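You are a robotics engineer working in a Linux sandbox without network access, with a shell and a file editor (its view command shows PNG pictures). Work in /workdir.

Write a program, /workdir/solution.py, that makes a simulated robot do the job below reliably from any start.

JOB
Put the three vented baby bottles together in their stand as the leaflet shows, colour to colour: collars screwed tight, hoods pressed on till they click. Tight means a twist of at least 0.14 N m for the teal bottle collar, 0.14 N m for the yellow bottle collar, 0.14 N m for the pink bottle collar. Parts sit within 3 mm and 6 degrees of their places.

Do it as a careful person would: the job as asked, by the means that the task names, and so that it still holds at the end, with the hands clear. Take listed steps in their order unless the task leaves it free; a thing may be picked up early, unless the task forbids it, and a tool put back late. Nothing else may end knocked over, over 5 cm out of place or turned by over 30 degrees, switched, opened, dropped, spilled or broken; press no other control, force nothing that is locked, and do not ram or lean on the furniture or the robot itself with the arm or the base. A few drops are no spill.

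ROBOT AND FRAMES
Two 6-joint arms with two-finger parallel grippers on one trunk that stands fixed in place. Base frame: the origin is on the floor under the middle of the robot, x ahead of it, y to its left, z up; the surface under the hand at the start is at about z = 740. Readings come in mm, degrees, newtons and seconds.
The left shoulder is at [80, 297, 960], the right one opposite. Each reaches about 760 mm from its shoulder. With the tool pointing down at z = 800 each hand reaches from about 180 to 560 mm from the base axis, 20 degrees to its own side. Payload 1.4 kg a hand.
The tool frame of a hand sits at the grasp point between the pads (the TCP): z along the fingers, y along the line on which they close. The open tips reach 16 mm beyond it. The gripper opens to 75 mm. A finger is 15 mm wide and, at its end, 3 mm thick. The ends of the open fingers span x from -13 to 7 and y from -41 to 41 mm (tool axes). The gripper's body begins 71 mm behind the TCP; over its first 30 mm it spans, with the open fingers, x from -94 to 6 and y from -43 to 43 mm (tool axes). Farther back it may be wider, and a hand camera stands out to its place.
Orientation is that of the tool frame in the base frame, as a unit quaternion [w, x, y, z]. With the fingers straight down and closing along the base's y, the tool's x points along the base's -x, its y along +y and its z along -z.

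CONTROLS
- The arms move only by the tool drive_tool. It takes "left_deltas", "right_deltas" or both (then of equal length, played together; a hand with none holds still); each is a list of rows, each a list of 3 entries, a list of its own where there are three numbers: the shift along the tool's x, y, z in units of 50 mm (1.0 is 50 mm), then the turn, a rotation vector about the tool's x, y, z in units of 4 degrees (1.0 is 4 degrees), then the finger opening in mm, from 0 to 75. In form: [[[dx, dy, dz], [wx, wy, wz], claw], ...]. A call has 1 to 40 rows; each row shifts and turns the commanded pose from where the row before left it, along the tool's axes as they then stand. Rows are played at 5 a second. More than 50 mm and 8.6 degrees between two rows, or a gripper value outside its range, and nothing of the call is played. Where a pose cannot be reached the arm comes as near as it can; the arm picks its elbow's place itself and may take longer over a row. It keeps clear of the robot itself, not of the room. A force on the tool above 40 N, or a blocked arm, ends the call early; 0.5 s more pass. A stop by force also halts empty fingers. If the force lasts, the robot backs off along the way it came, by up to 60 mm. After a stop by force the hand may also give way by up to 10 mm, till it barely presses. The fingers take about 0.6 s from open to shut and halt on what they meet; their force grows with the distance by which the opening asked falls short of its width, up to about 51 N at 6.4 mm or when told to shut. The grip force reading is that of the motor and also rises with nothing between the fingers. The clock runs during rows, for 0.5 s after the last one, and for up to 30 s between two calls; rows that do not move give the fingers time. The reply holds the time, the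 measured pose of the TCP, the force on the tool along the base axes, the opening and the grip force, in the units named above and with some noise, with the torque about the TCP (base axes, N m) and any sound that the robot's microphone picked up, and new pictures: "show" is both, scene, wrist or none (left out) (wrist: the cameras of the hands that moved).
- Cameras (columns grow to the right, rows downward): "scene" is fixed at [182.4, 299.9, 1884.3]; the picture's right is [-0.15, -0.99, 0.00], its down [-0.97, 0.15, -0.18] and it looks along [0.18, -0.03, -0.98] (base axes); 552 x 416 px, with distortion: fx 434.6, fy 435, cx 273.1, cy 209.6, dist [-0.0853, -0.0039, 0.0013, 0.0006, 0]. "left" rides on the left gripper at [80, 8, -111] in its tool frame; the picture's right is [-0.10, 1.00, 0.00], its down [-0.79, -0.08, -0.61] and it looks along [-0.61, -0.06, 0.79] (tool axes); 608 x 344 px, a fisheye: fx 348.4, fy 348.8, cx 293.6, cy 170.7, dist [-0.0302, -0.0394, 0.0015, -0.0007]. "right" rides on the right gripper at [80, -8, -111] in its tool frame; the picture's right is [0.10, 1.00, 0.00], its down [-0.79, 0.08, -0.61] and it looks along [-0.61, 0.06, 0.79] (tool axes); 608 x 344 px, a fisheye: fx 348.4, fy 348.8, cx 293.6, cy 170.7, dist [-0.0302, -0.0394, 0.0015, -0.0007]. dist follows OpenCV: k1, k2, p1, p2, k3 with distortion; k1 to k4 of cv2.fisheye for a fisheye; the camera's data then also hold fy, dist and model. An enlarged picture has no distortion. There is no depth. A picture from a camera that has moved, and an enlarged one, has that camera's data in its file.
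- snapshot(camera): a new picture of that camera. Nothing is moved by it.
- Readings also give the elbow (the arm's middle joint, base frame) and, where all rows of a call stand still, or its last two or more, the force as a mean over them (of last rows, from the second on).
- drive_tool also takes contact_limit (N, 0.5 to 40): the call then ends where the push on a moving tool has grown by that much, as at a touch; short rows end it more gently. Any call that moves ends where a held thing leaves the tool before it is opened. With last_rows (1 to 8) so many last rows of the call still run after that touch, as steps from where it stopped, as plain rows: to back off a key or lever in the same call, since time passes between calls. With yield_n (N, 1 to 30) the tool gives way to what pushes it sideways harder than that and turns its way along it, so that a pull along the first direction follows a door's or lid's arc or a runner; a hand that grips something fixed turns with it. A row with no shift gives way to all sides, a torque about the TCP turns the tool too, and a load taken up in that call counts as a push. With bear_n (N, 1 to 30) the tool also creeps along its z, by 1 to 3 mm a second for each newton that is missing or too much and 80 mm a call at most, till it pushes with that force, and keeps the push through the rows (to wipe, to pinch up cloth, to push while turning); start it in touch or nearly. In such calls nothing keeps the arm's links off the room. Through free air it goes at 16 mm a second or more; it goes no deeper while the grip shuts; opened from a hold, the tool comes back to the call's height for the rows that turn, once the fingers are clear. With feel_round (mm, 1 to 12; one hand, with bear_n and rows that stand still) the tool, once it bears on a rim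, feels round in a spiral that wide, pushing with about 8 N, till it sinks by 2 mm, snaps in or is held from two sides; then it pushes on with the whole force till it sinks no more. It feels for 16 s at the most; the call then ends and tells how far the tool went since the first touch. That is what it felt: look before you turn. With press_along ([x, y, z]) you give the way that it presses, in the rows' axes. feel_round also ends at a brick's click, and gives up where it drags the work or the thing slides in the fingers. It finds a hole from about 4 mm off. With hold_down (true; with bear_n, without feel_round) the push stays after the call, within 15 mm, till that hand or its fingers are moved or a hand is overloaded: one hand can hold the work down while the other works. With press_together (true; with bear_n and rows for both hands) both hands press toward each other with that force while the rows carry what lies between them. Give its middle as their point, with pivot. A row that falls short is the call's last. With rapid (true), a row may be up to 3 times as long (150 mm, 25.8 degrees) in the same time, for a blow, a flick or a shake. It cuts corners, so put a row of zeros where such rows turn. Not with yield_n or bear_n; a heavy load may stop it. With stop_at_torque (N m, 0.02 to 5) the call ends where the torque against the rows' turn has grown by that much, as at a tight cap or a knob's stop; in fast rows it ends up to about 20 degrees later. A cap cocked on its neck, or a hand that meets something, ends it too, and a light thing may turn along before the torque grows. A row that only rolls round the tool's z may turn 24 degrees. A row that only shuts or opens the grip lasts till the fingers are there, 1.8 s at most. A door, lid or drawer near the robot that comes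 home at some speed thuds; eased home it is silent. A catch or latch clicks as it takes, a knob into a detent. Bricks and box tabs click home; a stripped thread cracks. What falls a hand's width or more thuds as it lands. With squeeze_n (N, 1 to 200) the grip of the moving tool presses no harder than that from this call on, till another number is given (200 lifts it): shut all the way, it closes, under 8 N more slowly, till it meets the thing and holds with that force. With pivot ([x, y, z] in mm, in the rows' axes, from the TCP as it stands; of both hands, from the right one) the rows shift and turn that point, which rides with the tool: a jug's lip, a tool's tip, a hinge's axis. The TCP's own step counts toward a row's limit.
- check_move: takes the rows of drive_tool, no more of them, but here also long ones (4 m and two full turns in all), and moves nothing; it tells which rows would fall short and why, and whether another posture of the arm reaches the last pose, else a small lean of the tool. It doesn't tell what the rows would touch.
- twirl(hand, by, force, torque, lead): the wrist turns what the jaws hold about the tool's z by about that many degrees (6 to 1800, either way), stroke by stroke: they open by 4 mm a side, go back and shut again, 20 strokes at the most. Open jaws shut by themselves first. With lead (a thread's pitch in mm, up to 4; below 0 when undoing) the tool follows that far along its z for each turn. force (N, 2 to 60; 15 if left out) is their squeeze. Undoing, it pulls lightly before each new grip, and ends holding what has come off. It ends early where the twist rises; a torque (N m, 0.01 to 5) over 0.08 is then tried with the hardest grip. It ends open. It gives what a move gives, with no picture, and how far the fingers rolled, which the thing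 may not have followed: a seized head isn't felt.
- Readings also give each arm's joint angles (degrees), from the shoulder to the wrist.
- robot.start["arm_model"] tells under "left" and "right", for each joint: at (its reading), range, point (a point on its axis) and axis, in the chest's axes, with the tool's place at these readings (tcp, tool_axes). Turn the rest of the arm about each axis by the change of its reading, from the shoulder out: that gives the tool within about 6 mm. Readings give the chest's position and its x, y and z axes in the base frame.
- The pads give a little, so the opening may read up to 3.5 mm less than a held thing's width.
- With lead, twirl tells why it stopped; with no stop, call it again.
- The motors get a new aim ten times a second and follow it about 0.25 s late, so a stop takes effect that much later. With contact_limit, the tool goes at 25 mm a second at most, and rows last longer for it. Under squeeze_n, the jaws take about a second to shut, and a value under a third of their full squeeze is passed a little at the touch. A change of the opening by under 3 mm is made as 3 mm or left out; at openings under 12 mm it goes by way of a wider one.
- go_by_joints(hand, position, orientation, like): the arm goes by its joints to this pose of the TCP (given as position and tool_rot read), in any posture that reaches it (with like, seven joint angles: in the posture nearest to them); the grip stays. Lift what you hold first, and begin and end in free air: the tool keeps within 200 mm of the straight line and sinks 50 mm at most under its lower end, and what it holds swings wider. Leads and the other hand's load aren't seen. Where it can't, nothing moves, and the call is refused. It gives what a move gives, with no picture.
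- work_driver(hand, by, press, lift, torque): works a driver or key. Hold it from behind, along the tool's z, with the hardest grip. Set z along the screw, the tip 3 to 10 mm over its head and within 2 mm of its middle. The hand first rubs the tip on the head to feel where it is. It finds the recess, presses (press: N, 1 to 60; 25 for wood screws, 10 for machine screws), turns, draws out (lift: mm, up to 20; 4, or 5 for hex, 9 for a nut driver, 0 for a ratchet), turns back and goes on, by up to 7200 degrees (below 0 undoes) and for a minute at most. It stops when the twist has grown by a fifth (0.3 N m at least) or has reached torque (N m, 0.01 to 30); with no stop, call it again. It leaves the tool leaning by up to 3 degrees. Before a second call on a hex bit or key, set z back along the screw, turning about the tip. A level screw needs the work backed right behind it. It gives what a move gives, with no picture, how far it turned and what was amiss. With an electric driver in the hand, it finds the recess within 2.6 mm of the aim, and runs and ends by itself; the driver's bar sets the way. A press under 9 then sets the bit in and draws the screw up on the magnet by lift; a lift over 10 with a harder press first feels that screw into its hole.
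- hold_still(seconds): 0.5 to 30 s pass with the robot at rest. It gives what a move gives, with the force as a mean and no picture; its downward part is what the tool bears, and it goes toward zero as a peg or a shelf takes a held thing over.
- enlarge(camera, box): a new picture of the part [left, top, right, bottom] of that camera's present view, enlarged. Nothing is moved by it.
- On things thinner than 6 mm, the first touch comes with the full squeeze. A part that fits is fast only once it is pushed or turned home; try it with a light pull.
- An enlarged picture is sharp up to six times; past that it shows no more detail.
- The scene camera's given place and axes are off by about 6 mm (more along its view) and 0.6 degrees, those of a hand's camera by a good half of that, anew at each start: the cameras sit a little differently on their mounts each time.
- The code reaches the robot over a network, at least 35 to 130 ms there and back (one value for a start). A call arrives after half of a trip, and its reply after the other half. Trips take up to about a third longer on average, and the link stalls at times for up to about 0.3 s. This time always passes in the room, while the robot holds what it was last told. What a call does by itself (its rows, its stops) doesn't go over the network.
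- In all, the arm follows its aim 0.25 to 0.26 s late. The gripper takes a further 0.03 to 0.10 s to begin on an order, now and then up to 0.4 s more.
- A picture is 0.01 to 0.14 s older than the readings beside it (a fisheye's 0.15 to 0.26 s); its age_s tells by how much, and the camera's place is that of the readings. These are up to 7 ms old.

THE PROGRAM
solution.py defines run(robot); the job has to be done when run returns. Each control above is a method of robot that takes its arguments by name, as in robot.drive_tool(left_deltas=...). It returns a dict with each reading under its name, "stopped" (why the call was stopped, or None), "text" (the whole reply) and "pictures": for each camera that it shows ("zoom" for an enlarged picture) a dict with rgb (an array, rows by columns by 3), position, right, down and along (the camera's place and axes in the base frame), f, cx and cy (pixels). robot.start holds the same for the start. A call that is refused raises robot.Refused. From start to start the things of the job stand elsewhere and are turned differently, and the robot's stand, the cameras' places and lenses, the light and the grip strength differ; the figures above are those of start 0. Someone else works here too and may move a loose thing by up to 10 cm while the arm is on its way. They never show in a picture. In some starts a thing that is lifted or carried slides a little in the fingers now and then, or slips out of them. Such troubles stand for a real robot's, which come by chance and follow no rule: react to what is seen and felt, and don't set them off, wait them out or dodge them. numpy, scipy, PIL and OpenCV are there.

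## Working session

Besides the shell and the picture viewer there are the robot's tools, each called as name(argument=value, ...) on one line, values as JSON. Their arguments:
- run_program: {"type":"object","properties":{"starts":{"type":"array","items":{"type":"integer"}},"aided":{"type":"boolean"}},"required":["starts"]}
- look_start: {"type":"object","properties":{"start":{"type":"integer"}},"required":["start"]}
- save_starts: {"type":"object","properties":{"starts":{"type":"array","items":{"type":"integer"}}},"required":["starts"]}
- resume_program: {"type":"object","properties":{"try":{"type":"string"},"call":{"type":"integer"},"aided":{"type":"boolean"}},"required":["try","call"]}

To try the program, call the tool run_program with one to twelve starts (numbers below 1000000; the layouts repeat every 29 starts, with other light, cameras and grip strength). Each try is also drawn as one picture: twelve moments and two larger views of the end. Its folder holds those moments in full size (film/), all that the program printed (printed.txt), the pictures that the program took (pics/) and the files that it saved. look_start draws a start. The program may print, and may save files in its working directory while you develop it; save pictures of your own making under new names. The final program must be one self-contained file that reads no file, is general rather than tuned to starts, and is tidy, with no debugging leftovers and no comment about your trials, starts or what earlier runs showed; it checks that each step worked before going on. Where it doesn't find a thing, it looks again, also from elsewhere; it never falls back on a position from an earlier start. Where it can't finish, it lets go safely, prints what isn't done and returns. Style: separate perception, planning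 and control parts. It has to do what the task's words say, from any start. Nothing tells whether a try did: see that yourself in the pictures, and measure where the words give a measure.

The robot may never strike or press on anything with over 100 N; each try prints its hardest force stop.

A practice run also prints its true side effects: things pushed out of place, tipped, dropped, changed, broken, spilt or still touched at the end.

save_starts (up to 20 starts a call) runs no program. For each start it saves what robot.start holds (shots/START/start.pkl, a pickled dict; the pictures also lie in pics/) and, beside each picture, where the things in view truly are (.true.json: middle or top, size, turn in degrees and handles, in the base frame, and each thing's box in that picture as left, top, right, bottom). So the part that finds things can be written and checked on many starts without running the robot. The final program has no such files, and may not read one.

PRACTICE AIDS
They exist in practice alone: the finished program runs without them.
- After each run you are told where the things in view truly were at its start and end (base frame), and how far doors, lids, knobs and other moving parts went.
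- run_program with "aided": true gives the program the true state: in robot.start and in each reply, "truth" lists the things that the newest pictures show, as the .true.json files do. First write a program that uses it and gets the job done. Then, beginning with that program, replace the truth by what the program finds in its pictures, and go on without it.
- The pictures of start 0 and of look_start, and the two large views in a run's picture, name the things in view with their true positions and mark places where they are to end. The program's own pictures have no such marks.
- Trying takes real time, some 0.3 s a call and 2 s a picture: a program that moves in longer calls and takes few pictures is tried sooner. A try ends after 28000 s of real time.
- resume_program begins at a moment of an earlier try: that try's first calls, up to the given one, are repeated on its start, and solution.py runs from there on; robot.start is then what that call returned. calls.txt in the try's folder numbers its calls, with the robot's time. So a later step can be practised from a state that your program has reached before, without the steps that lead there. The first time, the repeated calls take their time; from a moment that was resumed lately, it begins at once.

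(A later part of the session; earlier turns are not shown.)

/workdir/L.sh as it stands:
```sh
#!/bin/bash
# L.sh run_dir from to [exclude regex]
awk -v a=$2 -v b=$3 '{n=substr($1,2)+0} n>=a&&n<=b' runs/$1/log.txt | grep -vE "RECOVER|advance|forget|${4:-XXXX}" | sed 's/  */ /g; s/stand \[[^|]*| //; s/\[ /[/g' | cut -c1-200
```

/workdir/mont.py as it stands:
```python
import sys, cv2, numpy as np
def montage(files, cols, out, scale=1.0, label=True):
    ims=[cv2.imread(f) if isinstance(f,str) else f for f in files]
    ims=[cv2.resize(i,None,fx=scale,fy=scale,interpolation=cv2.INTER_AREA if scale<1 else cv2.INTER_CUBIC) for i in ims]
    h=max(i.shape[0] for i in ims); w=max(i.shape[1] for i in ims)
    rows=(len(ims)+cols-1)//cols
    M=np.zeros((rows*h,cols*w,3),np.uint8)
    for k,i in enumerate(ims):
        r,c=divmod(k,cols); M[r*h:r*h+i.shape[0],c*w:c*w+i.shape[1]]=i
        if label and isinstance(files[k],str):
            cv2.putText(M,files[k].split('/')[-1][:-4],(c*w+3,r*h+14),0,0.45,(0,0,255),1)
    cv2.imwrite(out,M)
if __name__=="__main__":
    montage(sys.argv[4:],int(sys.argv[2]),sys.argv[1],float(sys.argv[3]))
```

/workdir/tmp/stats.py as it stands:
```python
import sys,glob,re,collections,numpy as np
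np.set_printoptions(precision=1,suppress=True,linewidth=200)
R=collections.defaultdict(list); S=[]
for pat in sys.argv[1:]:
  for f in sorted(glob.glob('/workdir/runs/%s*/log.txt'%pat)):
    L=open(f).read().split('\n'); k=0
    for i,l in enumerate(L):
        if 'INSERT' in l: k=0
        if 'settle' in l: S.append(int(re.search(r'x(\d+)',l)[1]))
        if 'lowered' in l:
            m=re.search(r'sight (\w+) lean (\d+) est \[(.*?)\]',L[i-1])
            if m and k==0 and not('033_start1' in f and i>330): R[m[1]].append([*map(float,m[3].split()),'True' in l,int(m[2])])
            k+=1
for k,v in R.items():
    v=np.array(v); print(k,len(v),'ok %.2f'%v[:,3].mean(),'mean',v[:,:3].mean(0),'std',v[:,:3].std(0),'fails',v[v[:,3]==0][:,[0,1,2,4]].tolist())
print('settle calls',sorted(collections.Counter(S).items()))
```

run_program(starts=[15,19,59,89,119,149,181,212], aided=true)

```text
start 15: the program ran to its end; ended at 1418 s after 681 calls; force stops 0; side effects: none; picture: runs/044_start15/film.png
truly, at the start (base frame, mm): bottle stand middle [440.0, 174.0, 756.0], turned -1.0 degrees; teal vented bottle middle [247.0, 331.0, 794.0], turned -114.0 degrees; vent tube middle [439.0, 510.0, 783.0], turned 39.0 degrees; latex teat middle [221.0, 64.0, 760.0], turned 53.0 degrees; yellow vented bottle middle [254.0, 444.0, 794.0], turned 22.0 degrees; vent tube middle [549.0, 452.0, 783.0], turned 44.0 degrees; latex teat middle [400.0, -268.0, 760.0], turned 134.0 degrees; pink vented bottle middle [338.0, 298.0, 794.0], turned 175.0 degrees; vent tube middle [564.0, 376.0, 783.0], turned 18.0 degrees; latex teat middle [322.0, -112.0, 760.0], turned 59.0 degrees; teal bottle collar middle [365.0, 29.0, 750.0], turned 45.0 degrees; teal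 teat hood middle [263.0, 138.0, 762.0], turned -173.0 degrees; yellow bottle collar middle [456.0, 14.0, 750.0], turned -162.0 degrees; yellow teat hood middle [493.0, -155.0, 762.0], turned 59.0 degrees; pink bottle collar middle [511.0, -75.0, 750.0], turned 96.0 degrees; pink teat hood middle [640.0, -224.0, 762.0], turned 27.0 degrees
truly, at the end (base frame, mm): bottle stand middle [440.0, 174.0, 756.0], turned -1.0 degrees; teal vented bottle middle [361.0, 175.0, 802.0], turned 125.0 degrees; vent tube middle [361.0, 175.0, 827.0], turned -105.0 degrees; yellow vented bottle middle [439.0, 174.0, 802.0], turned -107.0 degrees; vent tube middle [439.0, 174.0, 827.0], turned -59.0 degrees; latex teat middle [361.0, 175.0, 878.0], turned 112.0 degrees; pink vented bottle middle [519.0, 173.0, 802.0], turned 126.0 degrees; vent tube middle [519.0, 174.0, 827.0], turned -45.0 degrees; latex teat middle [519.0, 174.0, 878.0], turned 50.0 degrees; teal bottle collar middle [361.0, 175.0, 855.0], turned -169.0 degrees; teal teat hood middle [361.0, 175.0, 881.0], turned -124.0 degrees; yellow bottle collar middle [439.0, 174.0, 855.0], turned -21.0 degrees; yellow teat hood middle [439.0, 174.0, 881.0], turned 89.0 degrees; pink bottle collar middle [519.0, 173.0, 855.0], turned -79.0 degrees; pink teat hood middle [519.0, 173.0, 881.0], turned 87.0 degrees; vent drying holder middle [470.0, 370.0, 781.0], turned -90.0 degrees
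All three bottles are put together.

start 19: the program ran to its end; ended at 1626 s after 748 calls; force stops 0; side effects: none; picture: runs/044_start19/film.png
truly, at the start (base frame, mm): bottle stand middle [553.0, 74.0, 756.0], turned -80.0 degrees; teal vented bottle middle [705.0, 360.0, 794.0], turned -5.0 degrees; vent tube middle [378.0, 180.0, 783.0], turned -26.0 degrees; latex teat middle [618.0, -160.0, 760.0], turned 158.0 degrees; yellow vented bottle middle [448.0, 257.0, 794.0], turned 90.0 degrees; vent tube middle [470.0, 364.0, 783.0], turned 64.0 degrees; latex teat middle [368.0, -37.0, 760.0], turned 13.0 degrees; pink vented bottle middle [677.0, -21.0, 794.0], turned -100.0 degrees; vent tube middle [541.0, 443.0, 783.0], turned 37.0 degrees; latex teat middle [433.0, -415.0, 760.0], turned -60.0 degrees; teal bottle collar middle [502.0, -247.0, 750.0], turned -167.0 degrees; teal teat hood middle [532.0, -124.0, 762.0], turned 25.0 degrees; yellow bottle collar middle [447.0, -162.0, 750.0], turned -63.0 degrees; yellow teat hood middle [686.0, -267.0, 762.0], turned -160.0 degrees; pink bottle collar middle [526.0, -324.0, 750.0], turned 93.0 degrees; pink teat hood middle [357.0, -190.0, 762.0], turned -38.0 degrees
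truly, at the end (base frame, mm): bottle stand middle [552.0, 74.0, 756.0], turned -80.0 degrees; teal vented bottle middle [538.0, 153.0, 802.0], turned -94.0 degrees; vent tube middle [565.0, -5.0, 827.0], turned -84.0 degrees; yellow vented bottle middle [552.0, 74.0, 802.0], turned -38.0 degrees; vent tube middle [539.0, 153.0, 827.0], turned -27.0 degrees; pink vented bottle middle [565.0, -5.0, 802.0], turned -126.0 degrees; vent tube middle [552.0, 74.0, 827.0], turned -100.0 degrees; latex teat middle [552.0, 74.0, 878.0], turned -112.0 degrees; teal bottle collar middle [538.0, 153.0, 855.0], turned -7.0 degrees; teal teat hood middle [538.0, 153.0, 881.0], turned 37.0 degrees; yellow bottle collar middle [552.0, 74.0, 855.0], turned 45.0 degrees; yellow teat hood middle [552.0, 74.0, 881.0], turned -136.0 degrees; pink bottle collar middle [565.0, -5.0, 855.0], turned -95.0 degrees; pink teat hood middle [565.0, -5.0, 881.0], turned -52.0 degrees
All three bottles are put together.

start 59: the program ran to its end; ended at 1586 s after 723 calls; force stops 0; side effects: none; picture: runs/044_start59/film.png
truly, at the start (base frame, mm): bottle stand middle [420.0, 99.0, 756.0], turned -90.0 degrees; teal vented bottle middle [270.0, 411.0, 794.0], turned 73.0 degrees; vent tube middle [239.0, 213.0, 783.0], turned -145.0 degrees; latex teat middle [189.0, -92.0, 760.0], turned 125.0 degrees; yellow vented bottle middle [534.0, 137.0, 794.0], turned -63.0 degrees; vent tube middle [262.0, 341.0, 783.0], turned -13.0 degrees; latex teat middle [539.0, -253.0, 760.0], turned -170.0 degrees; pink vented bottle middle [363.0, 427.0, 794.0], turned -89.0 degrees; vent tube middle [491.0, 500.0, 783.0], turned -174.0 degrees; latex teat middle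 [225.0, 103.0, 760.0], turned 77.0 degrees; teal bottle collar middle [296.0, -234.0, 750.0], turned -119.0 degrees; teal teat hood middle [558.0, -140.0, 762.0], turned 178.0 degrees; yellow bottle collar middle [281.0, -26.0, 750.0], turned -59.0 degrees; yellow teat hood middle [484.0, -387.0, 762.0], turned 41.0 degrees; pink bottle collar middle [319.0, -361.0, 750.0], turned 34.0 degrees; pink teat hood middle [528.0, 2.0, 762.0], turned 87.0 degrees
truly, at the end (base frame, mm): bottle stand middle [418.0, 99.0, 756.0], turned -90.0 degrees; teal vented bottle middle [417.0, 180.0, 802.0], turned -46.0 degrees; vent tube middle [417.0, 99.0, 827.0], turned 129.0 degrees; latex teat middle [419.0, 19.0, 878.0], turned -14.0 degrees; yellow vented bottle middle [418.0, 99.0, 802.0], turned -165.0 degrees; vent tube middle [419.0, 19.0, 827.0], turned -172.0 degrees; latex teat middle [417.0, 99.0, 878.0], turned 170.0 degrees; pink vented bottle middle [419.0, 19.0, 802.0], turned 123.0 degrees; vent tube middle [417.0, 181.0, 827.0], turned 73.0 degrees; latex teat middle [417.0, 181.0, 878.0], turned 159.0 degrees; teal bottle collar middle [417.0, 180.0, 855.0], turned 46.0 degrees; teal teat hood middle [417.0, 180.0, 881.0], turned -145.0 degrees; yellow bottle collar middle [418.0, 99.0, 855.0], turned 55.0 degrees; yellow teat hood middle [418.0, 99.0, 881.0], turned 114.0 degrees; pink bottle collar middle [419.0, 19.0, 855.0], turned -108.0 degrees; pink teat hood middle [419.0, 19.0, 881.0], turned 68.0 degrees
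All three bottles are put together.

start 89: the program ran to its end; ended at 2162 s after 923 calls; force stops 0; side effects: none; picture: runs/044_start89/film.png
truly, at the start (base frame, mm): bottle stand middle [483.0, 249.0, 756.0], turned -94.0 degrees; teal vented bottle middle [452.0, 462.0, 794.0], turned -39.0 degrees; vent tube middle [541.0, 517.0, 783.0], turned 170.0 degrees; latex teat middle [670.0, 71.0, 760.0], turned -135.0 degrees; yellow vented bottle middle [331.0, 459.0, 794.0], turned -174.0 degrees; vent tube middle [573.0, 646.0, 783.0], turned 140.0 degrees; latex teat middle [353.0, 130.0, 760.0], turned -18.0 degrees; pink vented bottle middle [377.0, 355.0, 794.0], turned -26.0 degrees; vent tube middle [498.0, 663.0, 783.0], turned 60.0 degrees; latex teat middle [451.0, 49.0, 760.0], turned 174.0 degrees; teal bottle collar middle [631.0, -112.0, 750.0], turned -41.0 degrees; teal teat hood middle [326.0, -215.0, 762.0], turned 124.0 degrees; yellow bottle collar middle [599.0, 229.0, 750.0], turned -112.0 degrees; yellow teat hood middle [459.0, -40.0, 762.0], turned 81.0 degrees; pink bottle collar middle [306.0, 222.0, 750.0], turned -14.0 degrees; pink teat hood middle [556.0, -241.0, 762.0], turned 33.0 degrees
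truly, at the end (base frame, mm): bottle stand middle [485.0, 250.0, 756.0], turned -94.0 degrees; teal vented bottle middle [491.0, 329.0, 802.0], turned -56.0 degrees; vent tube middle [485.0, 250.0, 827.0], turned 70.0 degrees; latex teat middle [478.0, 170.0, 878.0], turned 128.0 degrees; yellow vented bottle middle [485.0, 250.0, 802.0], turned 40.0 degrees; vent tube middle [478.0, 170.0, 827.0], turned 24.0 degrees; latex teat middle [485.0, 250.0, 878.0], turned -72.0 degrees; pink vented bottle middle [478.0, 170.0, 802.0], turned -153.0 degrees; vent tube middle [491.0, 329.0, 827.0], turned 33.0 degrees; latex teat middle [374.0, 22.0, 753.0], turned 109.0 degrees; teal bottle collar middle [373.0, 37.0, 762.0], turned 161.0 degrees; teal teat hood middle [326.0, -215.0, 762.0], turned 124.0 degrees; yellow bottle collar middle [485.0, 250.0, 855.0], turned 34.0 degrees; yellow teat hood middle [459.0, -40.0, 762.0], turned 81.0 degrees; pink bottle collar middle [478.0, 170.0, 855.0], turned 88.0 degrees; pink teat hood middle [556.0, -241.0, 762.0], turned 33.0 degrees
Trying again: the fingers missed the yellow collar and stopped 0 mm apart.
Trying again: the yellow collar is not where it was.
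Trying again: the teal collar doesn't sit right.
Trying again: there is no way to take the teal collar where it seems to be.
Trying again: there is no way to take the teal collar where it seems to be.
Trying again: there is no way to take the teal collar where it seems to be.
Trying again: there is no way to take the teal collar where it seems to be.
Trying again: there is no way to take the teal collar where it seems to be.
Trying again: stopped in row 10 (left hand): the arm was blocked (forearm on something outside); the commanded pose is now the measured one.
Trying again: stopped in row 11 (left hand): the arm was blocked (forearm on something outside); the commanded pose is now the measured one.
Trying again: the teal collar needs another grip.
Trying again: the teal collar is not where it was.
Trying again: there is no way to take the teal collar where it seems to be.
Trying again: the teal collar is not where it was.
Trying again: the teal collar is not where it was.
Trying again: the teal collar is not to be seen in front of the hand.
Trying again: there is no way to take the teal collar where it seems to be.
Trying again: the teal collar is not where it was.
Trying again: there is no way to take the teal collar where it seems to be.
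Stopping: the collars take too many tries
Not done: teal collar, teal hood, yellow hood, pink hood.

start 119: the program ran to its end; ended at 1590 s after 774 calls; force stops 0; side effects: none; picture: runs/044_start119/film.png
truly, at the start (base frame, mm): bottle stand middle [526.0, 250.0, 756.0], turned 7.0 degrees; teal vented bottle middle [405.0, 580.0, 794.0], turned 39.0 degrees; vent tube middle [664.0, 530.0, 783.0], turned 73.0 degrees; latex teat middle [299.0, 253.0, 760.0], turned -137.0 degrees; yellow vented bottle middle [371.0, 368.0, 794.0], turned -172.0 degrees; vent tube middle [347.0, 499.0, 783.0], turned 93.0 degrees; latex teat middle [397.0, -17.0, 760.0], turned -46.0 degrees; pink vented bottle middle [441.0, 490.0, 794.0], turned -77.0 degrees; vent tube middle [620.0, 595.0, 783.0], turned -148.0 degrees; latex teat middle [467.0, 105.0, 760.0], turned 67.0 degrees; teal bottle collar middle [677.0, -173.0, 750.0], turned 3.0 degrees; teal teat hood middle [591.0, 21.0, 762.0], turned 137.0 degrees; yellow bottle collar middle [377.0, 89.0, 750.0], turned 53.0 degrees; yellow teat hood middle [594.0, -224.0, 762.0], turned 42.0 degrees; pink bottle collar middle [654.0, 126.0, 750.0], turned -163.0 degrees; pink teat hood middle [488.0, -187.0, 762.0], turned 136.0 degrees
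truly, at the end (base frame, mm): bottle stand middle [526.0, 250.0, 756.0], turned 6.0 degrees; teal vented bottle middle [446.0, 241.0, 802.0], turned -36.0 degrees; vent tube middle [446.0, 242.0, 827.0], turned -8.0 degrees; yellow vented bottle middle [525.0, 250.0, 802.0], turned 119.0 degrees; vent tube middle [604.0, 260.0, 827.0], turned -4.0 degrees; latex teat middle [604.0, 260.0, 878.0], turned -76.0 degrees; pink vented bottle middle [605.0, 259.0, 802.0], turned -165.0 degrees; vent tube middle [525.0, 250.0, 827.0], turned 119.0 degrees; latex teat middle [524.0, 250.0, 878.0], turned 16.0 degrees; teal bottle collar middle [446.0, 241.0, 854.0], turned 123.0 degrees; teal teat hood middle [446.0, 241.0, 881.0], turned 154.0 degrees; yellow bottle collar middle [525.0, 250.0, 855.0], turned -159.0 degrees; yellow teat hood middle [525.0, 250.0, 881.0], turned 113.0 degrees; pink bottle collar middle [605.0, 259.0, 855.0], turned -31.0 degrees; pink teat hood middle [605.0, 259.0, 881.0], turned 166.0 degrees
All three bottles are put together.

start 149: the program ran to its end; ended at 1381 s after 672 calls; force stops 0; side effects: none; picture: runs/044_start149/film.png
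truly, at the start (base frame, mm): bottle stand middle [450.0, 233.0, 756.0], turned -86.0 degrees; teal vented bottle middle [237.0, 334.0, 794.0], turned 165.0 degrees; vent tube middle [472.0, 607.0, 783.0], turned -99.0 degrees; latex teat middle [336.0, -79.0, 760.0], turned -41.0 degrees; yellow vented bottle middle [338.0, 156.0, 794.0], turned 126.0 degrees; vent tube middle [614.0, 495.0, 783.0], turned -170.0 degrees; latex teat middle [479.0, 1.0, 760.0], turned -46.0 degrees; pink vented bottle middle [393.0, 417.0, 794.0], turned -35.0 degrees; vent tube middle [547.0, 286.0, 783.0], turned 129.0 degrees; latex teat middle [397.0, 2.0, 760.0], turned -61.0 degrees; teal bottle collar middle [257.0, 93.0, 750.0], turned 175.0 degrees; teal teat hood middle [587.0, -76.0, 762.0], turned 87.0 degrees; yellow bottle collar middle [247.0, 175.0, 750.0], turned 33.0 degrees; yellow teat hood middle [538.0, -262.0, 762.0], turned -143.0 degrees; pink bottle collar middle [551.0, 83.0, 750.0], turned 167.0 degrees; pink teat hood middle [565.0, 213.0, 762.0], turned -76.0 degrees
truly, at the end (base frame, mm): bottle stand middle [448.0, 233.0, 756.0], turned -86.0 degrees; teal vented bottle middle [442.0, 313.0, 802.0], turned 162.0 degrees; vent tube middle [442.0, 313.0, 827.0], turned 117.0 degrees; yellow vented bottle middle [448.0, 233.0, 802.0], turned 64.0 degrees; vent tube middle [449.0, 234.0, 827.0], turned 131.0 degrees; pink vented bottle middle [454.0, 153.0, 802.0], turned -137.0 degrees; vent tube middle [455.0, 153.0, 827.0], turned 48.0 degrees; teal bottle collar middle [442.0, 313.0, 855.0], turned 18.0 degrees; teal teat hood middle [442.0, 313.0, 881.0], turned 123.0 degrees; yellow bottle collar middle [448.0, 233.0, 855.0], turned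 -130.0 degrees; yellow teat hood middle [448.0, 233.0, 881.0], turned -101.0 degrees; pink bottle collar middle [454.0, 153.0, 855.0], turned -119.0 degrees; pink teat hood middle [454.0, 153.0, 881.0], turned -58.0 degrees; vent drying holder middle [493.0, 494.0, 781.0], turned -88.0 degrees
All three bottles are put together.

start 181: the program ran to its end; ended at 1595 s after 769 calls; force stops 0; side effects: none; picture: runs/044_start181/film.png
truly, at the start (base frame, mm): bottle stand middle [459.0, 205.0, 756.0], turned 96.0 degrees; teal vented bottle middle [640.0, 547.0, 794.0], turned 164.0 degrees; vent tube middle [413.0, 560.0, 783.0], turned 178.0 degrees; latex teat middle [344.0, -47.0, 760.0], turned 3.0 degrees; yellow vented bottle middle [281.0, 353.0, 794.0], turned -107.0 degrees; vent tube middle [562.0, 387.0, 783.0], turned -41.0 degrees; latex teat middle [565.0, 33.0, 760.0], turned 116.0 degrees; pink vented bottle middle [273.0, 564.0, 794.0], turned 169.0 degrees; vent tube middle [590.0, 305.0, 783.0], turned -161.0 degrees; latex teat middle [254.0, -125.0, 760.0], turned 116.0 degrees; teal bottle collar middle [346.0, -179.0, 750.0], turned 101.0 degrees; teal teat hood middle [290.0, 125.0, 762.0], turned 138.0 degrees; yellow bottle collar middle [334.0, 20.0, 750.0], turned 179.0 degrees; yellow teat hood middle [471.0, -68.0, 762.0], turned -55.0 degrees; pink bottle collar middle [598.0, -132.0, 750.0], turned -149.0 degrees; pink teat hood middle [437.0, -203.0, 762.0], turned 107.0 degrees
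truly, at the end (base frame, mm): bottle stand middle [458.0, 205.0, 756.0], turned 97.0 degrees; teal vented bottle middle [467.0, 126.0, 802.0], turned 36.0 degrees; vent tube middle [459.0, 206.0, 827.0], turned 103.0 degrees; latex teat middle [468.0, 126.0, 878.0], turned -34.0 degrees; yellow vented bottle middle [458.0, 205.0, 802.0], turned 56.0 degrees; vent tube middle [468.0, 126.0, 827.0], turned -146.0 degrees; pink vented bottle middle [449.0, 284.0, 802.0], turned 108.0 degrees; vent tube middle [448.0, 284.0, 827.0], turned 130.0 degrees; latex teat middle [459.0, 205.0, 878.0], turned 110.0 degrees; teal bottle collar middle [467.0, 126.0, 855.0], turned -128.0 degrees; teal teat hood middle [467.0, 126.0, 881.0], turned 157.0 degrees; yellow bottle collar middle [458.0, 205.0, 855.0], turned -40.0 degrees; yellow teat hood middle [458.0, 205.0, 881.0], turned -55.0 degrees; pink bottle collar middle [449.0, 284.0, 855.0], turned 11.0 degrees; pink teat hood middle [449.0, 284.0, 881.0], turned 167.0 degrees; vent drying holder middle [455.0, 484.0, 781.0], turned -93.0 degrees
Trying again: the vent doesn't sit right.
Trying again: the vent doesn't sit right.
Trying again: the fingers missed the vent and stopped 30 mm apart.
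Trying again: the vent is not to be seen in front of the hand.
All three bottles are put together.

start 212: the program ran to its end; ended at 1588 s after 744 calls; force stops 0; side effects: none; picture: runs/044_start212/film.png
truly, at the start (base frame, mm): bottle stand middle [501.0, 110.0, 756.0], turned 2.0 degrees; teal vented bottle middle [603.0, 248.0, 794.0], turned -51.0 degrees; vent tube middle [637.0, 492.0, 783.0], turned 80.0 degrees; latex teat middle [320.0, 235.0, 760.0], turned 70.0 degrees; yellow vented bottle middle [433.0, 387.0, 794.0], turned -87.0 degrees; vent tube middle [458.0, 232.0, 783.0], turned 154.0 degrees; latex teat middle [281.0, -98.0, 760.0], turned -175.0 degrees; pink vented bottle middle [333.0, 518.0, 794.0], turned -56.0 degrees; vent tube middle [657.0, 425.0, 783.0], turned -140.0 degrees; latex teat middle [329.0, 106.0, 760.0], turned -141.0 degrees; teal bottle collar middle [471.0, -150.0, 750.0], turned 124.0 degrees; teal teat hood middle [582.0, -13.0, 762.0], turned -7.0 degrees; yellow bottle collar middle [375.0, -296.0, 750.0], turned -40.0 degrees; yellow teat hood middle [537.0, -302.0, 762.0], turned 146.0 degrees; pink bottle collar middle [383.0, -88.0, 750.0], turned 77.0 degrees; pink teat hood middle [585.0, -190.0, 762.0], turned -144.0 degrees
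truly, at the end (base frame, mm): bottle stand middle [501.0, 110.0, 756.0], turned 2.0 degrees; teal vented bottle middle [421.0, 108.0, 802.0], turned -125.0 degrees; vent tube middle [501.0, 111.0, 827.0], turned -24.0 degrees; latex teat middle [501.0, 111.0, 878.0], turned -4.0 degrees; yellow vented bottle middle [500.0, 110.0, 802.0], turned -158.0 degrees; vent tube middle [580.0, 112.0, 827.0], turned 112.0 degrees; latex teat middle [580.0, 112.0, 878.0], turned 176.0 degrees; pink vented bottle middle [580.0, 113.0, 802.0], turned -158.0 degrees; vent tube middle [421.0, 108.0, 827.0], turned 117.0 degrees; latex teat middle [420.0, 108.0, 878.0], turned -171.0 degrees; teal bottle collar middle [421.0, 108.0, 855.0], turned -88.0 degrees; teal teat hood middle [421.0, 108.0, 881.0], turned 16.0 degrees; yellow bottle collar middle [500.0, 110.0, 855.0], turned 153.0 degrees; yellow teat hood middle [500.0, 110.0, 881.0], turned -179.0 degrees; pink bottle collar middle [580.0, 113.0, 855.0], turned -103.0 degrees; pink teat hood middle [580.0, 113.0, 881.0], turned -106.0 degrees
All three bottles are put together.
```

```bash
cd /workdir && grep -n ">>>" runs/044_start89/log.txt | cut -c1-170; python3 tmp/stats.py 044 | tail -30
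```

```text
127:#275 567s  >>> Trying again: the fingers missed the yellow collar and stopped 0 mm apart.
133:#280 576s  >>> Trying again: the yellow collar is not where it was.
305:#571 1204s  >>> Trying again: the teal collar doesn't sit right.
324:#601 1286s  >>> Trying again: there is no way to take the teal collar where it seems to be.
338:#623 1347s  >>> Trying again: there is no way to take the teal collar where it seems to be.
351:#642 1395s  >>> Trying again: there is no way to take the teal collar where it seems to be.
360:#657 1430s  >>> Trying again: there is no way to take the teal collar where it seems to be.
367:#663 1452s  >>> Trying again: there is no way to take the teal collar where it seems to be.
397:#708 1582s  >>> Trying again: stopped in row 10 (left hand): the arm was blocked (forearm on something outside); the commanded pose is now the measured one.
404:#717 1607s  >>> Trying again: stopped in row 11 (left hand): the arm was blocked (forearm on something outside); the commanded pose is now the measured one.
421:#742 1671s  >>> Trying again: the teal collar needs another grip.
439:#767 1741s  >>> Trying again: the teal collar is not where it was.
451:#785 1781s  >>> Trying again: there is no way to take the teal collar where it seems to be.
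464:#807 1848s  >>> Trying again: the teal collar is not where it was.
480:#832 1911s  >>> Trying again: the teal collar is not where it was.
514:#864 1997s  >>> Trying again: the teal collar is not to be seen in front of the hand.
521:#871 2017s  >>> Trying again: there is no way to take the teal collar where it seems to be.
537:#896 2091s  >>> Trying again: the teal collar is not where it was.
553:#920 2147s  >>> Trying again: there is no way to take the teal collar where it seems to be.
555:#922 2157s  >>> Stopping: the collars take too many tries
556:#923 2162s  >>> Not done: teal collar, teal hood, yellow hood, pink hood.
bottle 24 ok 0.96 mean [-0.  -0.   1.4] std [0.7 0.6 4.5] fails [[1.3, 0.2, 22.9, 58.0]]
vent 26 ok 0.92 mean [ 0.1 -0.1  1. ] std [2.7 0.4 4.7] fails [[-0.2, -0.4, 1.9, 38.0], [13.2, -0.5, 24.6, 27.0]]
teat 24 ok 1.00 mean [-0.2  0.   2. ] std [0.5 0.5 1.3] fails []
collar 24 ok 0.67 mean [0.6 0.2 3.2] std [1.9 0.7 6.1] fails [[2.8, 0.5, 9.8, 37.0], [1.2, 0.6, 10.6, 53.0], [-0.2, 0.2, 6.3, 26.0], [0.9, 0.0, 9.0, 41.0], [0.7, 0.5, 10.5, 45.0], [-0.1, -0.6, 9.8, 23.0], [-0.5, 0.2, 2.2, 40.0], [9.0, 3.1, 24.3, 57.0]]
capped 23 ok 1.00 mean [-1.8 -0.4  0.1] std [0.9 0.5 0.4] fails []
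hood 21 ok 0.95 mean [ 0.1 -0.  -0.1] std [0.9 0.3 1.7] fails [[1.0, 0.5, 4.5, 44.0]]
settle calls [(1, 169), (2, 79), (3, 35), (4, 19), (5, 13), (6, 6), (7, 5), (8, 4)]
```

```bash
cd /workdir && grep -n ">>>" runs/044_start181/log.txt | cut -c1-170
```

```text
62:#129 271s  >>> Trying again: the vent doesn't sit right.
117:#190 388s  >>> Trying again: the vent doesn't sit right.
122:#200 407s  >>> Trying again: the fingers missed the vent and stopped 30 mm apart.
132:#210 425s  >>> Trying again: the vent is not to be seen in front of the hand.
435:#769 1595s  >>> All three bottles are put together.
```

```bash
cd /workdir && ./L.sh 044_start89 530 605; ls runs/044_start89/v05[4-9]*.jpg
```

```text
#533 1133s settle x4 step mm [-0.2 17.8 0.5]
#534 1133s locate teal bottle q0.50 n53 d [-0.6 0.5 0.3] 
#534 1133s sight collar lean 58 est [5.2 1.3 25.1] tilt [0.4 0.2] ERR [-5.5 -0.8 0.2] truetilt 0 q89
#541 1150s settle x7 step mm [-0.2 16.4 -0.6]
#543 1152s locate teal bottle q0.47 n75 d [4.3 2.5 1.9] FAILED
#543 1152s sight collar lean 57 est [6.7 4.1 14.9] tilt [1.1 0.3] ERR [-4.8 1.8 -0.1] truetilt 1 q86
#543 1152s lowered False F [-2.8 -0.7 2.9]
#545 1155s locate teal bottle q0.57 n67 d [-0.3 -0.1 0.2] 
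#545 1155s sight collar lean 57 est [1.2 -0.3 18.2] tilt [-0.3 -0. ] ERR [-5.7 -1.7 -0.7] truetilt 0 q84
#549 1165s settle x4 step mm [0.3 14.1 0.4]
#550 1165s locate teal bottle q0.55 n60 d [-0.3 0.4 -0.1] 
#550 1165s sight collar lean 57 est [4.8 1.2 22.1] tilt [-1.1 -0.3] ERR [-6.1 -1. -0.8] truetilt 1 q84
#552 1167s locate teal bottle q0.31 n95 d [-2.7 3.9 -0.3] FAILED
#552 1167s sight collar lean 58 est [10.1 3.2 15.5] tilt [-1.2 -0.8] ERR [-3.9 0.2 -0.4] truetilt 2 q86
#552 1167s lowered False F [-3.7 -1.3 3.8]
#554 1170s locate teal bottle q0.56 n66 d [-0.3 0.3 0.3] 
#554 1170s sight collar lean 58 est [1.7 0.2 18. ] tilt [0.3 0.2] ERR [-6.1 -1.4 -1. ] truetilt 1 q85
#559 1182s settle x5 step mm [-0.2 9.1 -0.1]
#560 1182s sight collar lean 58 est [0.5 1.2 17. ] tilt [0.5 0.2] ERR [-6.1 -1.2 0. ] truetilt 0 q86
#562 1185s locate teal bottle q0.60 n77 d [1.8 0.7 0.6] 
#562 1185s sight collar lean 58 est [0.4 1. 8.4] tilt [1.2 0.3] ERR [-6. -1.3 -0.6] truetilt 1 q84
#562 1185s lowered False F [-3.4 -0.2 2.9]
#563 1187s [drive_tool] ['heard: thud']
#565 1190s onseat teal collar q0.43 n101 d [-2.7 -2.7 8.7] ax [8.3 2.4] FAILED
#567 1195s onseat teal collar q0.29 n83 d [-1.8 -5.4 -3.9] ax [-15.9 3. ] FAILED
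#569 1199s onseat teal collar q0.38 n62 d [5.3 2.1 5.5] ax [11.2 -12.2] FAILED
#571 1204s onseat teal collar q0.40 n52 d [-2.6 3.9 3. ] ax [22.8 2.9] FAILED
#571 1204s truth: bottle [489 329 802] t0 z748.0 | tube [488 329 827] t0 z784.0
#571 1204s >>> Trying again: the teal collar doesn't sit right.
#573 1207s SEARCH [teal collar]
#575 1210s onseat teal collar q0.31 n86 d [-6.2 -3.7 -6.4] ax [-11.8 -11.6] FAILED
#577 1218s onseat teal collar q0.33 n80 d [-5.9 -0.3 -4.8] ax [-2.5 -2.7] FAILED
#579 1226s onseat teal collar q0.46 n69 d [4.2 -4.9 5.9] ax [9.7 1.2] FAILED
#586 1234s note teal collar@[782.5 245.7 764.6] ax[-0.4 57.3 -0.1] (0.6389089822769165,)
#586 1234s onseat teal collar q0.67 n64 d [-5. -3.6 0.2] ax [-10.6 12. ] FAILED
#588 1244s onseat teal collar q0.36 n55 d [-4.1 -2.9 -5.8] ax [-6.1 -5.5] FAILED
#590 1250s FORGOT teal collar@[782.5 245.7 764.6] ax[-0.4 57.3 -0.1] in discover merit 0.6
#590 1250s note teal collar@[820.5 255. 763.9] ax[-10.2 56.3 3.7] (0.6896451711654663,)
#590 1250s onseat teal collar q0.00 n0 d [0. 0. 0.] ax [0. 0.] FAILED
#592 1256s onseat teal collar q0.00 n0 d [0. 0. 0.] ax [0. 0.] FAILED
#594 1262s onseat teal collar q0.38 n66 d [-6.4 -1.8 -8.1] ax [-19.3 -0.3] FAILED
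#596 1268s onseat teal collar q0.00 n0 d [0. 0. 0.] ax [0. 0.] FAILED
#598 1275s onseat teal collar q0.27 n74 d [-5.7 3.7 -6.1] ax [8.4 4.2] FAILED
#601 1286s searched; missing []
#601 1286s FORGOT teal collar@[821.6 254.9 763.4] ax[-10.2 56.3 3.7] in fetch merit 1.7
#601 1286s >>> Trying again: there is no way to take the teal collar where it seems to be.
#603 1296s SEARCH [teal collar]
runs/044_start89/v0543.jpg
runs/044_start89/v0545.jpg
runs/044_start89/v0550.jpg
runs/044_start89/v0552.jpg
runs/044_start89/v0554.jpg
runs/044_start89/v0560.jpg
runs/044_start89/v0562.jpg
runs/044_start89/v0565.jpg
runs/044_start89/v0567.jpg
runs/044_start89/v0569.jpg
runs/044_start89/v0571.jpg
runs/044_start89/v0575.jpg
runs/044_start89/v0577.jpg
runs/044_start89/v0579.jpg
runs/044_start89/v0586.jpg
runs/044_start89/v0588.jpg
runs/044_start89/v0590.jpg
runs/044_start89/v0592.jpg
runs/044_start89/v0594.jpg
runs/044_start89/v0596.jpg
runs/044_start89/v0598.jpg
```

```bash
cd /workdir && ./L.sh 044_start181 85 235
```

```text
#85 193s settle x1 step mm [-0.4 -0.8 0.6]
#87 196s gap 51.1 crept [0. 0. 0.]
#88 198s INSERT left pink well@[444.3 294.9 740.1]
#92 204s sight bottle lean 8 est [-1.5 0.4 37.1] tilt [0.3 0.8] q92
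#94 207s sight bottle lean 8 est [-1.6 0.5 29.9] tilt [0.5 0. ] q92
#95 209s settle x1 step mm [1.1 9.1 -0.4]
#96 209s sight bottle lean 8 est [1.8 -4.4 30.3] tilt [0. 0.8] q93
#99 214s sight bottle lean 8 est [-0.1 -0.6 0.2] tilt [0.2 0. ] q91
#99 214s lowered True F [1.2 1. 4.3]
#102 219s onseat pink bottle q0.86 n138 d [-0.1 -1.2 1.6] ax [-0.2 0.1] 
#102 219s truth: bottle [451 284 802] t0 z748.0
#102 219s PICK Move(0 left vent@[556. 398.5 739.9] lean22 )
#110 236s gap 13.0 crept [0.4 0.2 0.2]
#111 238s INSERT left teal well@[462.8 135.1 740. ]
#115 247s sight vent lean 20 est [0.2 1.5 85.9] tilt [-1.7 0.6] ERR [0.3 -0. 0.4] truetilt 1 q87
#117 251s sight vent lean 21 est [0.4 -0.3 14.3] tilt [0.4 0.5] ERR [-0.1 0.5 0.8] truetilt 1 q85
#119 256s settle x2 step mm [-0.2 12.1 0.3]
#120 256s sight vent lean 21 est [2.8 -0.4 14.7] tilt [-0.1 0.4] ERR [-0.8 0.1 0.2] truetilt 1 q90
#122 259s sight vent lean 20 est [-0.1 -0.4 1. ] tilt [0.8 -0. ] ERR [0.5 0. 0.5] truetilt 2 q88
#122 259s lowered True F [-1.2 1.4 1. ]
#125 264s locate teal bottle q0.48 n101 d [-0.1 -0.6 1.3] FAILED
#125 264s onseat vent q0.77 n79 d [-3.2 0.2 4.6] ax [1.4 -0.4] 
#127 266s onseat vent q0.71 n80 d [-1.7 0.1 2.3] ax [-0.3 0.1] 
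#129 271s locate teal bottle q0.64 n84 d [0.2 -0.3 0.2] 
#129 271s onseat vent q0.74 n76 d [-0.2 1.2 1.6] ax [-0.8 0.5] 
#129 271s note vent@[461.4 134.6 786.3] (3,)
#129 271s truth: bottle [469 125 802] t0 z748.0 | tube [469 124 827] t0 z784.0
#129 271s >>> Trying again: the vent doesn't sit right.
#131 273s PICK Move(0 left vent@[583.9 316.1 739.9] lean22 )
#139 291s gap 13.0 crept [2.5 0.6 2.5]
#140 293s INSERT left teal well@[461.8 133.5 739.9]
#144 302s sight vent lean 21 est [2.7 0.6 88.5] tilt [-1.6 -1.3] ERR [0.6 -0. 1. ] truetilt 1 q83
#146 306s held q [55 57 54 52 26] d [2.7 -1.1 -3.4] ang 5.5 
#146 306s locate teal bottle q0.62 n60 d [1.7 0.2 0. ] 
#146 306s sight vent lean 26 est [8.4 -1.5 28.1] tilt [2.4 2.4] ERR [5.6 -13.2 24.7] truetilt 13 q57
#154 326s settle x8 step mm [0.5 26.9 -2.1]
#155 326s held q [52 50 52 46 54] d [0.7 0.2 -0.4] ang 1.1 
#155 326s locate teal bottle q0.61 n55 d [0.1 0.5 0. ] 
#155 326s sight vent lean 27 est [4.3 -0.4 29.8] tilt [4.5 2. ] ERR [1.5 -11.5 26.4] truetilt 15 q54
#156 329s settle x1 step mm [0.2 27.1 -0.3]
#158 331s held q [41 29 41 30 36] d [0. 0. 0.] ang 0.0 
#158 331s locate teal bottle q0.55 n62 d [1.9 0.4 -0.4] 
#158 331s sight vent lean 27 est [13.2 -0.5 24.6] tilt [4. 2.] ERR [10.2 -10.7 22.2] truetilt 13 q42
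#158 331s lowered False F [-4.6 2.3 9.7]
#160 334s held q [41 48 50 39 45] d [0. 0. 0.] ang 0.0 
#160 334s locate teal bottle q0.60 n56 d [1. -0.4 0.3] 
#160 334s sight vent lean 27 est [11.5 -1. 26.1] tilt [-2.9 0.2] ERR [10.8 -9.5 23.6] truetilt 13 q51
#163 342s settle x3 step mm [0.1 23.7 0.5]
#164 342s held q [37 43 41 39 48] d [0. 0. 0.] ang 0.0 
#164 342s locate teal bottle q0.61 n68 d [-4.5 3.2 0.6] 
#164 342s sight vent lean 27 est [11. -1.2 26.9] tilt [-1.4 0.3] ERR [11.4 -11.1 24.4] truetilt 14 q48
#170 357s settle x6 step mm [0.4 23.7 -0.7]
#172 359s held q [37 43 23 44 28] d [0. 0. 0.] ang 0.0 
#172 359s locate teal bottle q0.79 n85 d [2.4 -1.1 0.7] 
#172 359s sight vent lean 27 est [-1.3 1.5 15. ] tilt [1.5 0.1] ERR [-5.4 -8.6 12.5] truetilt 14 q45
#172 359s lowered False F [-3.7 2.3 7.4]
#174 361s held q [37 48 41 26 24] d [0. 0. 0.] ang 0.0 
#174 361s locate teal bottle q0.72 n105 d [3.3 -1.5 2.2] 
#174 361s sight vent lean 27 est [-0.6 1.5 15.9] tilt [-0.3 -0.3] ERR [-4. -8.4 13.4] truetilt 14 q49
#175 364s settle x1 step mm [-0.3 13.4 -0.7]
#176 364s held q [31 47 47 44 25] d [0. 0. 0.] ang 0.0 
#176 364s locate teal bottle q0.65 n93 d [5. -2.6 1.8] 
#176 364s sight vent lean 27 est [0.5 0.9 16.3] tilt [-1.2 -0.2] ERR [-4.7 -8.9 13.8] truetilt 14 q48
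#177 368s settle x1 step mm [-0.3 14.4 -0.2]
#179 370s held q [32 38 43 36 44] d [0. 0. 0.] ang 0.0 
#179 370s locate teal bottle q0.61 n76 d [8.2 -2.4 1.7] 
#179 370s sight vent lean 27 est [5.5 -0.3 17.1] tilt [-2.2 -0.1] ERR [-0.6 -9.5 14.6] truetilt 14 q44
#179 370s lowered False F [-3.3 2. 8. ]
#181 372s held q [36 42 39 38 38] d [0. 0. 0.] ang 0.0 
#181 372s locate teal bottle q0.62 n93 d [4.7 -1. 2.1] 
#181 372s sight vent lean 27 est [1.5 -0.3 16.1] tilt [-1.1 -0.2] ERR [-4.1 -9.1 13.6] truetilt 14 q43
#183 375s held q [32 40 39 43 47] d [0. 0. 0.] ang 0.0 
#183 375s locate teal bottle q0.55 n79 d [7. -2. 1.8] 
#183 375s sight vent lean 27 est [4.4 -0.4 16.7] tilt [-1.6 -0.3] ERR [-1.1 -9.2 14.2] truetilt 14 q48
#183 375s lowered False F [-3.8 0.2 6.6]
#186 380s onseat vent q0.78 n86 d [-0.7 4.1 5.1] ax [-8.7 -11.2] 
#188 383s onseat vent q0.67 n83 d [-2.9 4.9 8.6] ax [-6. -10.6] 
#190 388s onseat vent q0.77 n84 d [2.1 3.9 3.7] ax [-9.4 -10.3] 
#190 388s note vent@[470.9 151.9 791.3] ax[-8.7 -11.2 55.5] (3,)
#190 388s truth: bottle [468 125 802] t0 z748.0 | tube [474 133 831] t14 z782.0
#190 388s >>> Trying again: the vent doesn't sit right.
#192 390s PICK Move(1 left vent@[461.8 134.6 783.9] lean34 )
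#197 400s locate vent q0.73 n40 d [-3. 3.4 -0.2] ax [2.1 -3.3] 
#200 407s >>> Trying again: the fingers missed the vent and stopped 30 mm apart.
#203 412s PICK Move(1 left vent@[462.1 134.7 783.5] lean34 )
#205 415s DOUBT vent@[462. 134.8 783.5]
#210 425s onseat vent q0.75 n70 d [-0.8 3.8 4.3] ax [-7.7 -9.7] 
#210 425s onseat vent q0.61 n69 d [-5.8 -0.5 1.3] ax [-7.1 -2.9] FAILED
#210 425s onseat vent q0.70 n20 d [1.7 -1.5 -4.1] ax [-7. -9.9] FAILED
#210 425s locate vent q0.65 n23 d [1.8 4.4 -0.1] ax [0.5 -3.1] FAILED
#210 425s FORGOT vent@[462.6 134.7 783.4] in reach_for merit 0.5
#210 425s >>> Trying again: the vent is not to be seen in front of the hand.
#212 430s SEARCH [vent]
#214 432s onseat vent q0.83 n42 d [1.7 3.2 2.8] ax [-9.6 -9.8] 
#214 432s onseat vent q0.48 n70 d [0.4 -0.6 -0.9] ax [4.9 -2.7] FAILED
#214 432s onseat vent q0.57 n61 d [-4.3 -1.9 2.1] ax [2.8 1.4] FAILED
#216 439s note vent@[414.5 130.8 742.4] ax[-24.6 -49.9 13.6] (0.8403714299201965,)
#216 439s onseat vent q0.71 n49 d [2.7 4. 3. ] ax [-12.8 -12.3] 
#216 439s onseat vent q0.58 n25 d [0.4 -1.8 -2.3] ax [-12.5 -12.1] FAILED
#216 439s onseat vent q0.00 n0 d [0. 0. 0.] ax [0. 0.] FAILED
#218 449s onseat vent q0.81 n32 d [-1.3 1.8 2.1] ax [5.3 -4.9] 
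#218 449s onseat vent q0.70 n29 d [1.6 0.8 -2.2] ax [5.8 1.1] FAILED
#218 449s onseat vent q0.55 n46 d [1.1 0.8 -1.4] ax [3.7 3.6] FAILED
#225 456s searched; missing []
#225 456s PICK Move(2 right vent@[470.4 151.4 790.7] ax[-8.7 -11.2 55.5] lean40 )
#233 473s gap 12.7 crept [0.1 0.3 0.2]
#234 477s INSERT right teal well@[461.2 135.4 739.9]
```

```bash
cd /workdir && ./L.sh 044_start89 470 534; cd runs/044_start89 && python3 ../../mont.py ../../tmp/m.jpg 2 1.3 v0534.jpg v0543.jpg v0560.jpg v0562.jpg v0565.jpg v0567.jpg
```

```text
#471 1000s gap 48.2 crept [0.4 -0.1 -0. ]
#472 1003s TIGHTEN left
#474 1010s held q [73 74 74 73 68] d [0.6 0.5 0.8] ang 0.5 
#481 1026s orbit 5 off [0. -0.5 -0.1] M 0.08 F [2. -1.9 -0.5]
#482 1028s orbit 5 off [-0.2 -0.2 -0. ] M 0.11 F [3.1 -0.3 -0.3]
#483 1030s orbit 5 off [-0.7 -1.1 -0.3] M 0.25 F [1.6 -0.5 -0.6]
#484 1032s orbit 5 off [0.5 -0.5 -0.2] M 0.28 F [2.3 -1.7 0.4]
#485 1034s orbit 5 off [0.4 -1.1 -0.4] M 0.62 F [4.8 -1.8 0.1]
#489 1045s INSERT left pink well@[473.3 174.7 740.1]
#493 1054s held q [71 71 73 72 70] d [0.2 -0.1 0.1] ang 0.5 
#493 1054s sight capped lean 16 est [-0.7 1. 37.7] tilt [0.6 -0.5] q74
#495 1057s FORGOT teal collar@[628.8 -107. 740. ] in review merit 80.9
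#495 1057s held q [73 73 73 72 63] d [-0. 0. 0.] ang 0.1 
#495 1057s sight capped lean 16 est [0.9 0.8 30.5] tilt [0.1 -0.1] q74
#496 1060s settle x1 step mm [0. 10.2 -1.4]
#497 1060s held q [64 64 66 63 54] d [-0. -0. -0.] ang 0.1 
#497 1060s sight capped lean 16 est [2. 1.8 31. ] tilt [-0.1 -0.3] q66
#500 1066s note teal collar@[629.3 -106.8 739.9] (0.8372092843055725,)
#500 1066s held q [68 68 71 66 61] d [0.3 -0. -0.1] ang 0.5 
#500 1066s sight capped lean 16 est [-0.1 -0.6 -1. ] tilt [0.6 0.3] q71
#500 1066s lowered True F [1.5 -0.2 4.5]
#503 1071s onseat pink capped q0.80 n168 d [-0.1 0.5 0.9] ax [-0.2 -0.3] 
#503 1071s truth: teat [476 168 878] t0 z858.0 | tube [476 168 827] t0 z784.0 | bottle [476 169 802] t0 z748.0 | collar [476 169 855] t0 z844.0
#503 1071s PICK Move(9 left teal collar@[629.1 -106.7 739.9] lean52 )
#511 1089s settle x2 step mm [-0.5 1.4 -0.6]
#513 1092s gap 49.0 crept [0.2 -0. 0.3]
#514 1094s INSERT left teal well@[484.8 334.3 739.8]
#518 1104s held q [17 72 78 50 55] d [-3.4 -1.1 -2.7] ang 1.0 
#518 1104s sight collar lean 53 est [0.9 0.3 70.4] tilt [0.5 -0.4] ERR [-5.2 -4.1 0.5] truetilt 1 q79
#520 1108s locate teal bottle q0.33 n59 d [-0.7 2.3 -0.3] 
#520 1108s sight collar lean 53 est [7.5 2.2 28.1] tilt [-2.6 -0.5] ERR [-5.3 -2.4 -0.8] truetilt 4 q76
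#524 1118s settle x4 step mm [-0.2 18.9 0.5]
#525 1118s locate teal bottle q0.57 n50 d [4.1 -0.2 1. ] 
#525 1118s sight collar lean 53 est [3.8 1.7 26.3] tilt [-1.6 -0.3] ERR [-6.1 -1.2 0.4] truetilt 2 q87
#527 1120s locate teal bottle q0.63 n51 d [5.9 0.6 0.8] 
#527 1120s sight collar lean 57 est [9. 3.1 24.3] tilt [1.2 -0.4] ERR [-7.1 -2.2 -0.7] truetilt 1 q87
#527 1120s lowered False F [-4.9 -0.2 6. ]
#529 1123s locate teal bottle q0.63 n52 d [0.9 -0.3 0.1] 
#529 1123s sight collar lean 57 est [4.8 1.9 25.6] tilt [-0.8 0. ] ERR [-7.1 -0.5 -0.3] truetilt 1 q86
#533 1133s settle x4 step mm [-0.2 17.8 0.5]
#534 1133s locate teal bottle q0.50 n53 d [-0.6 0.5 0.3] 
#534 1133s sight collar lean 58 est [5.2 1.3 25.1] tilt [0.4 0.2] ERR [-5.5 -0.8 0.2] truetilt 0 q89
```

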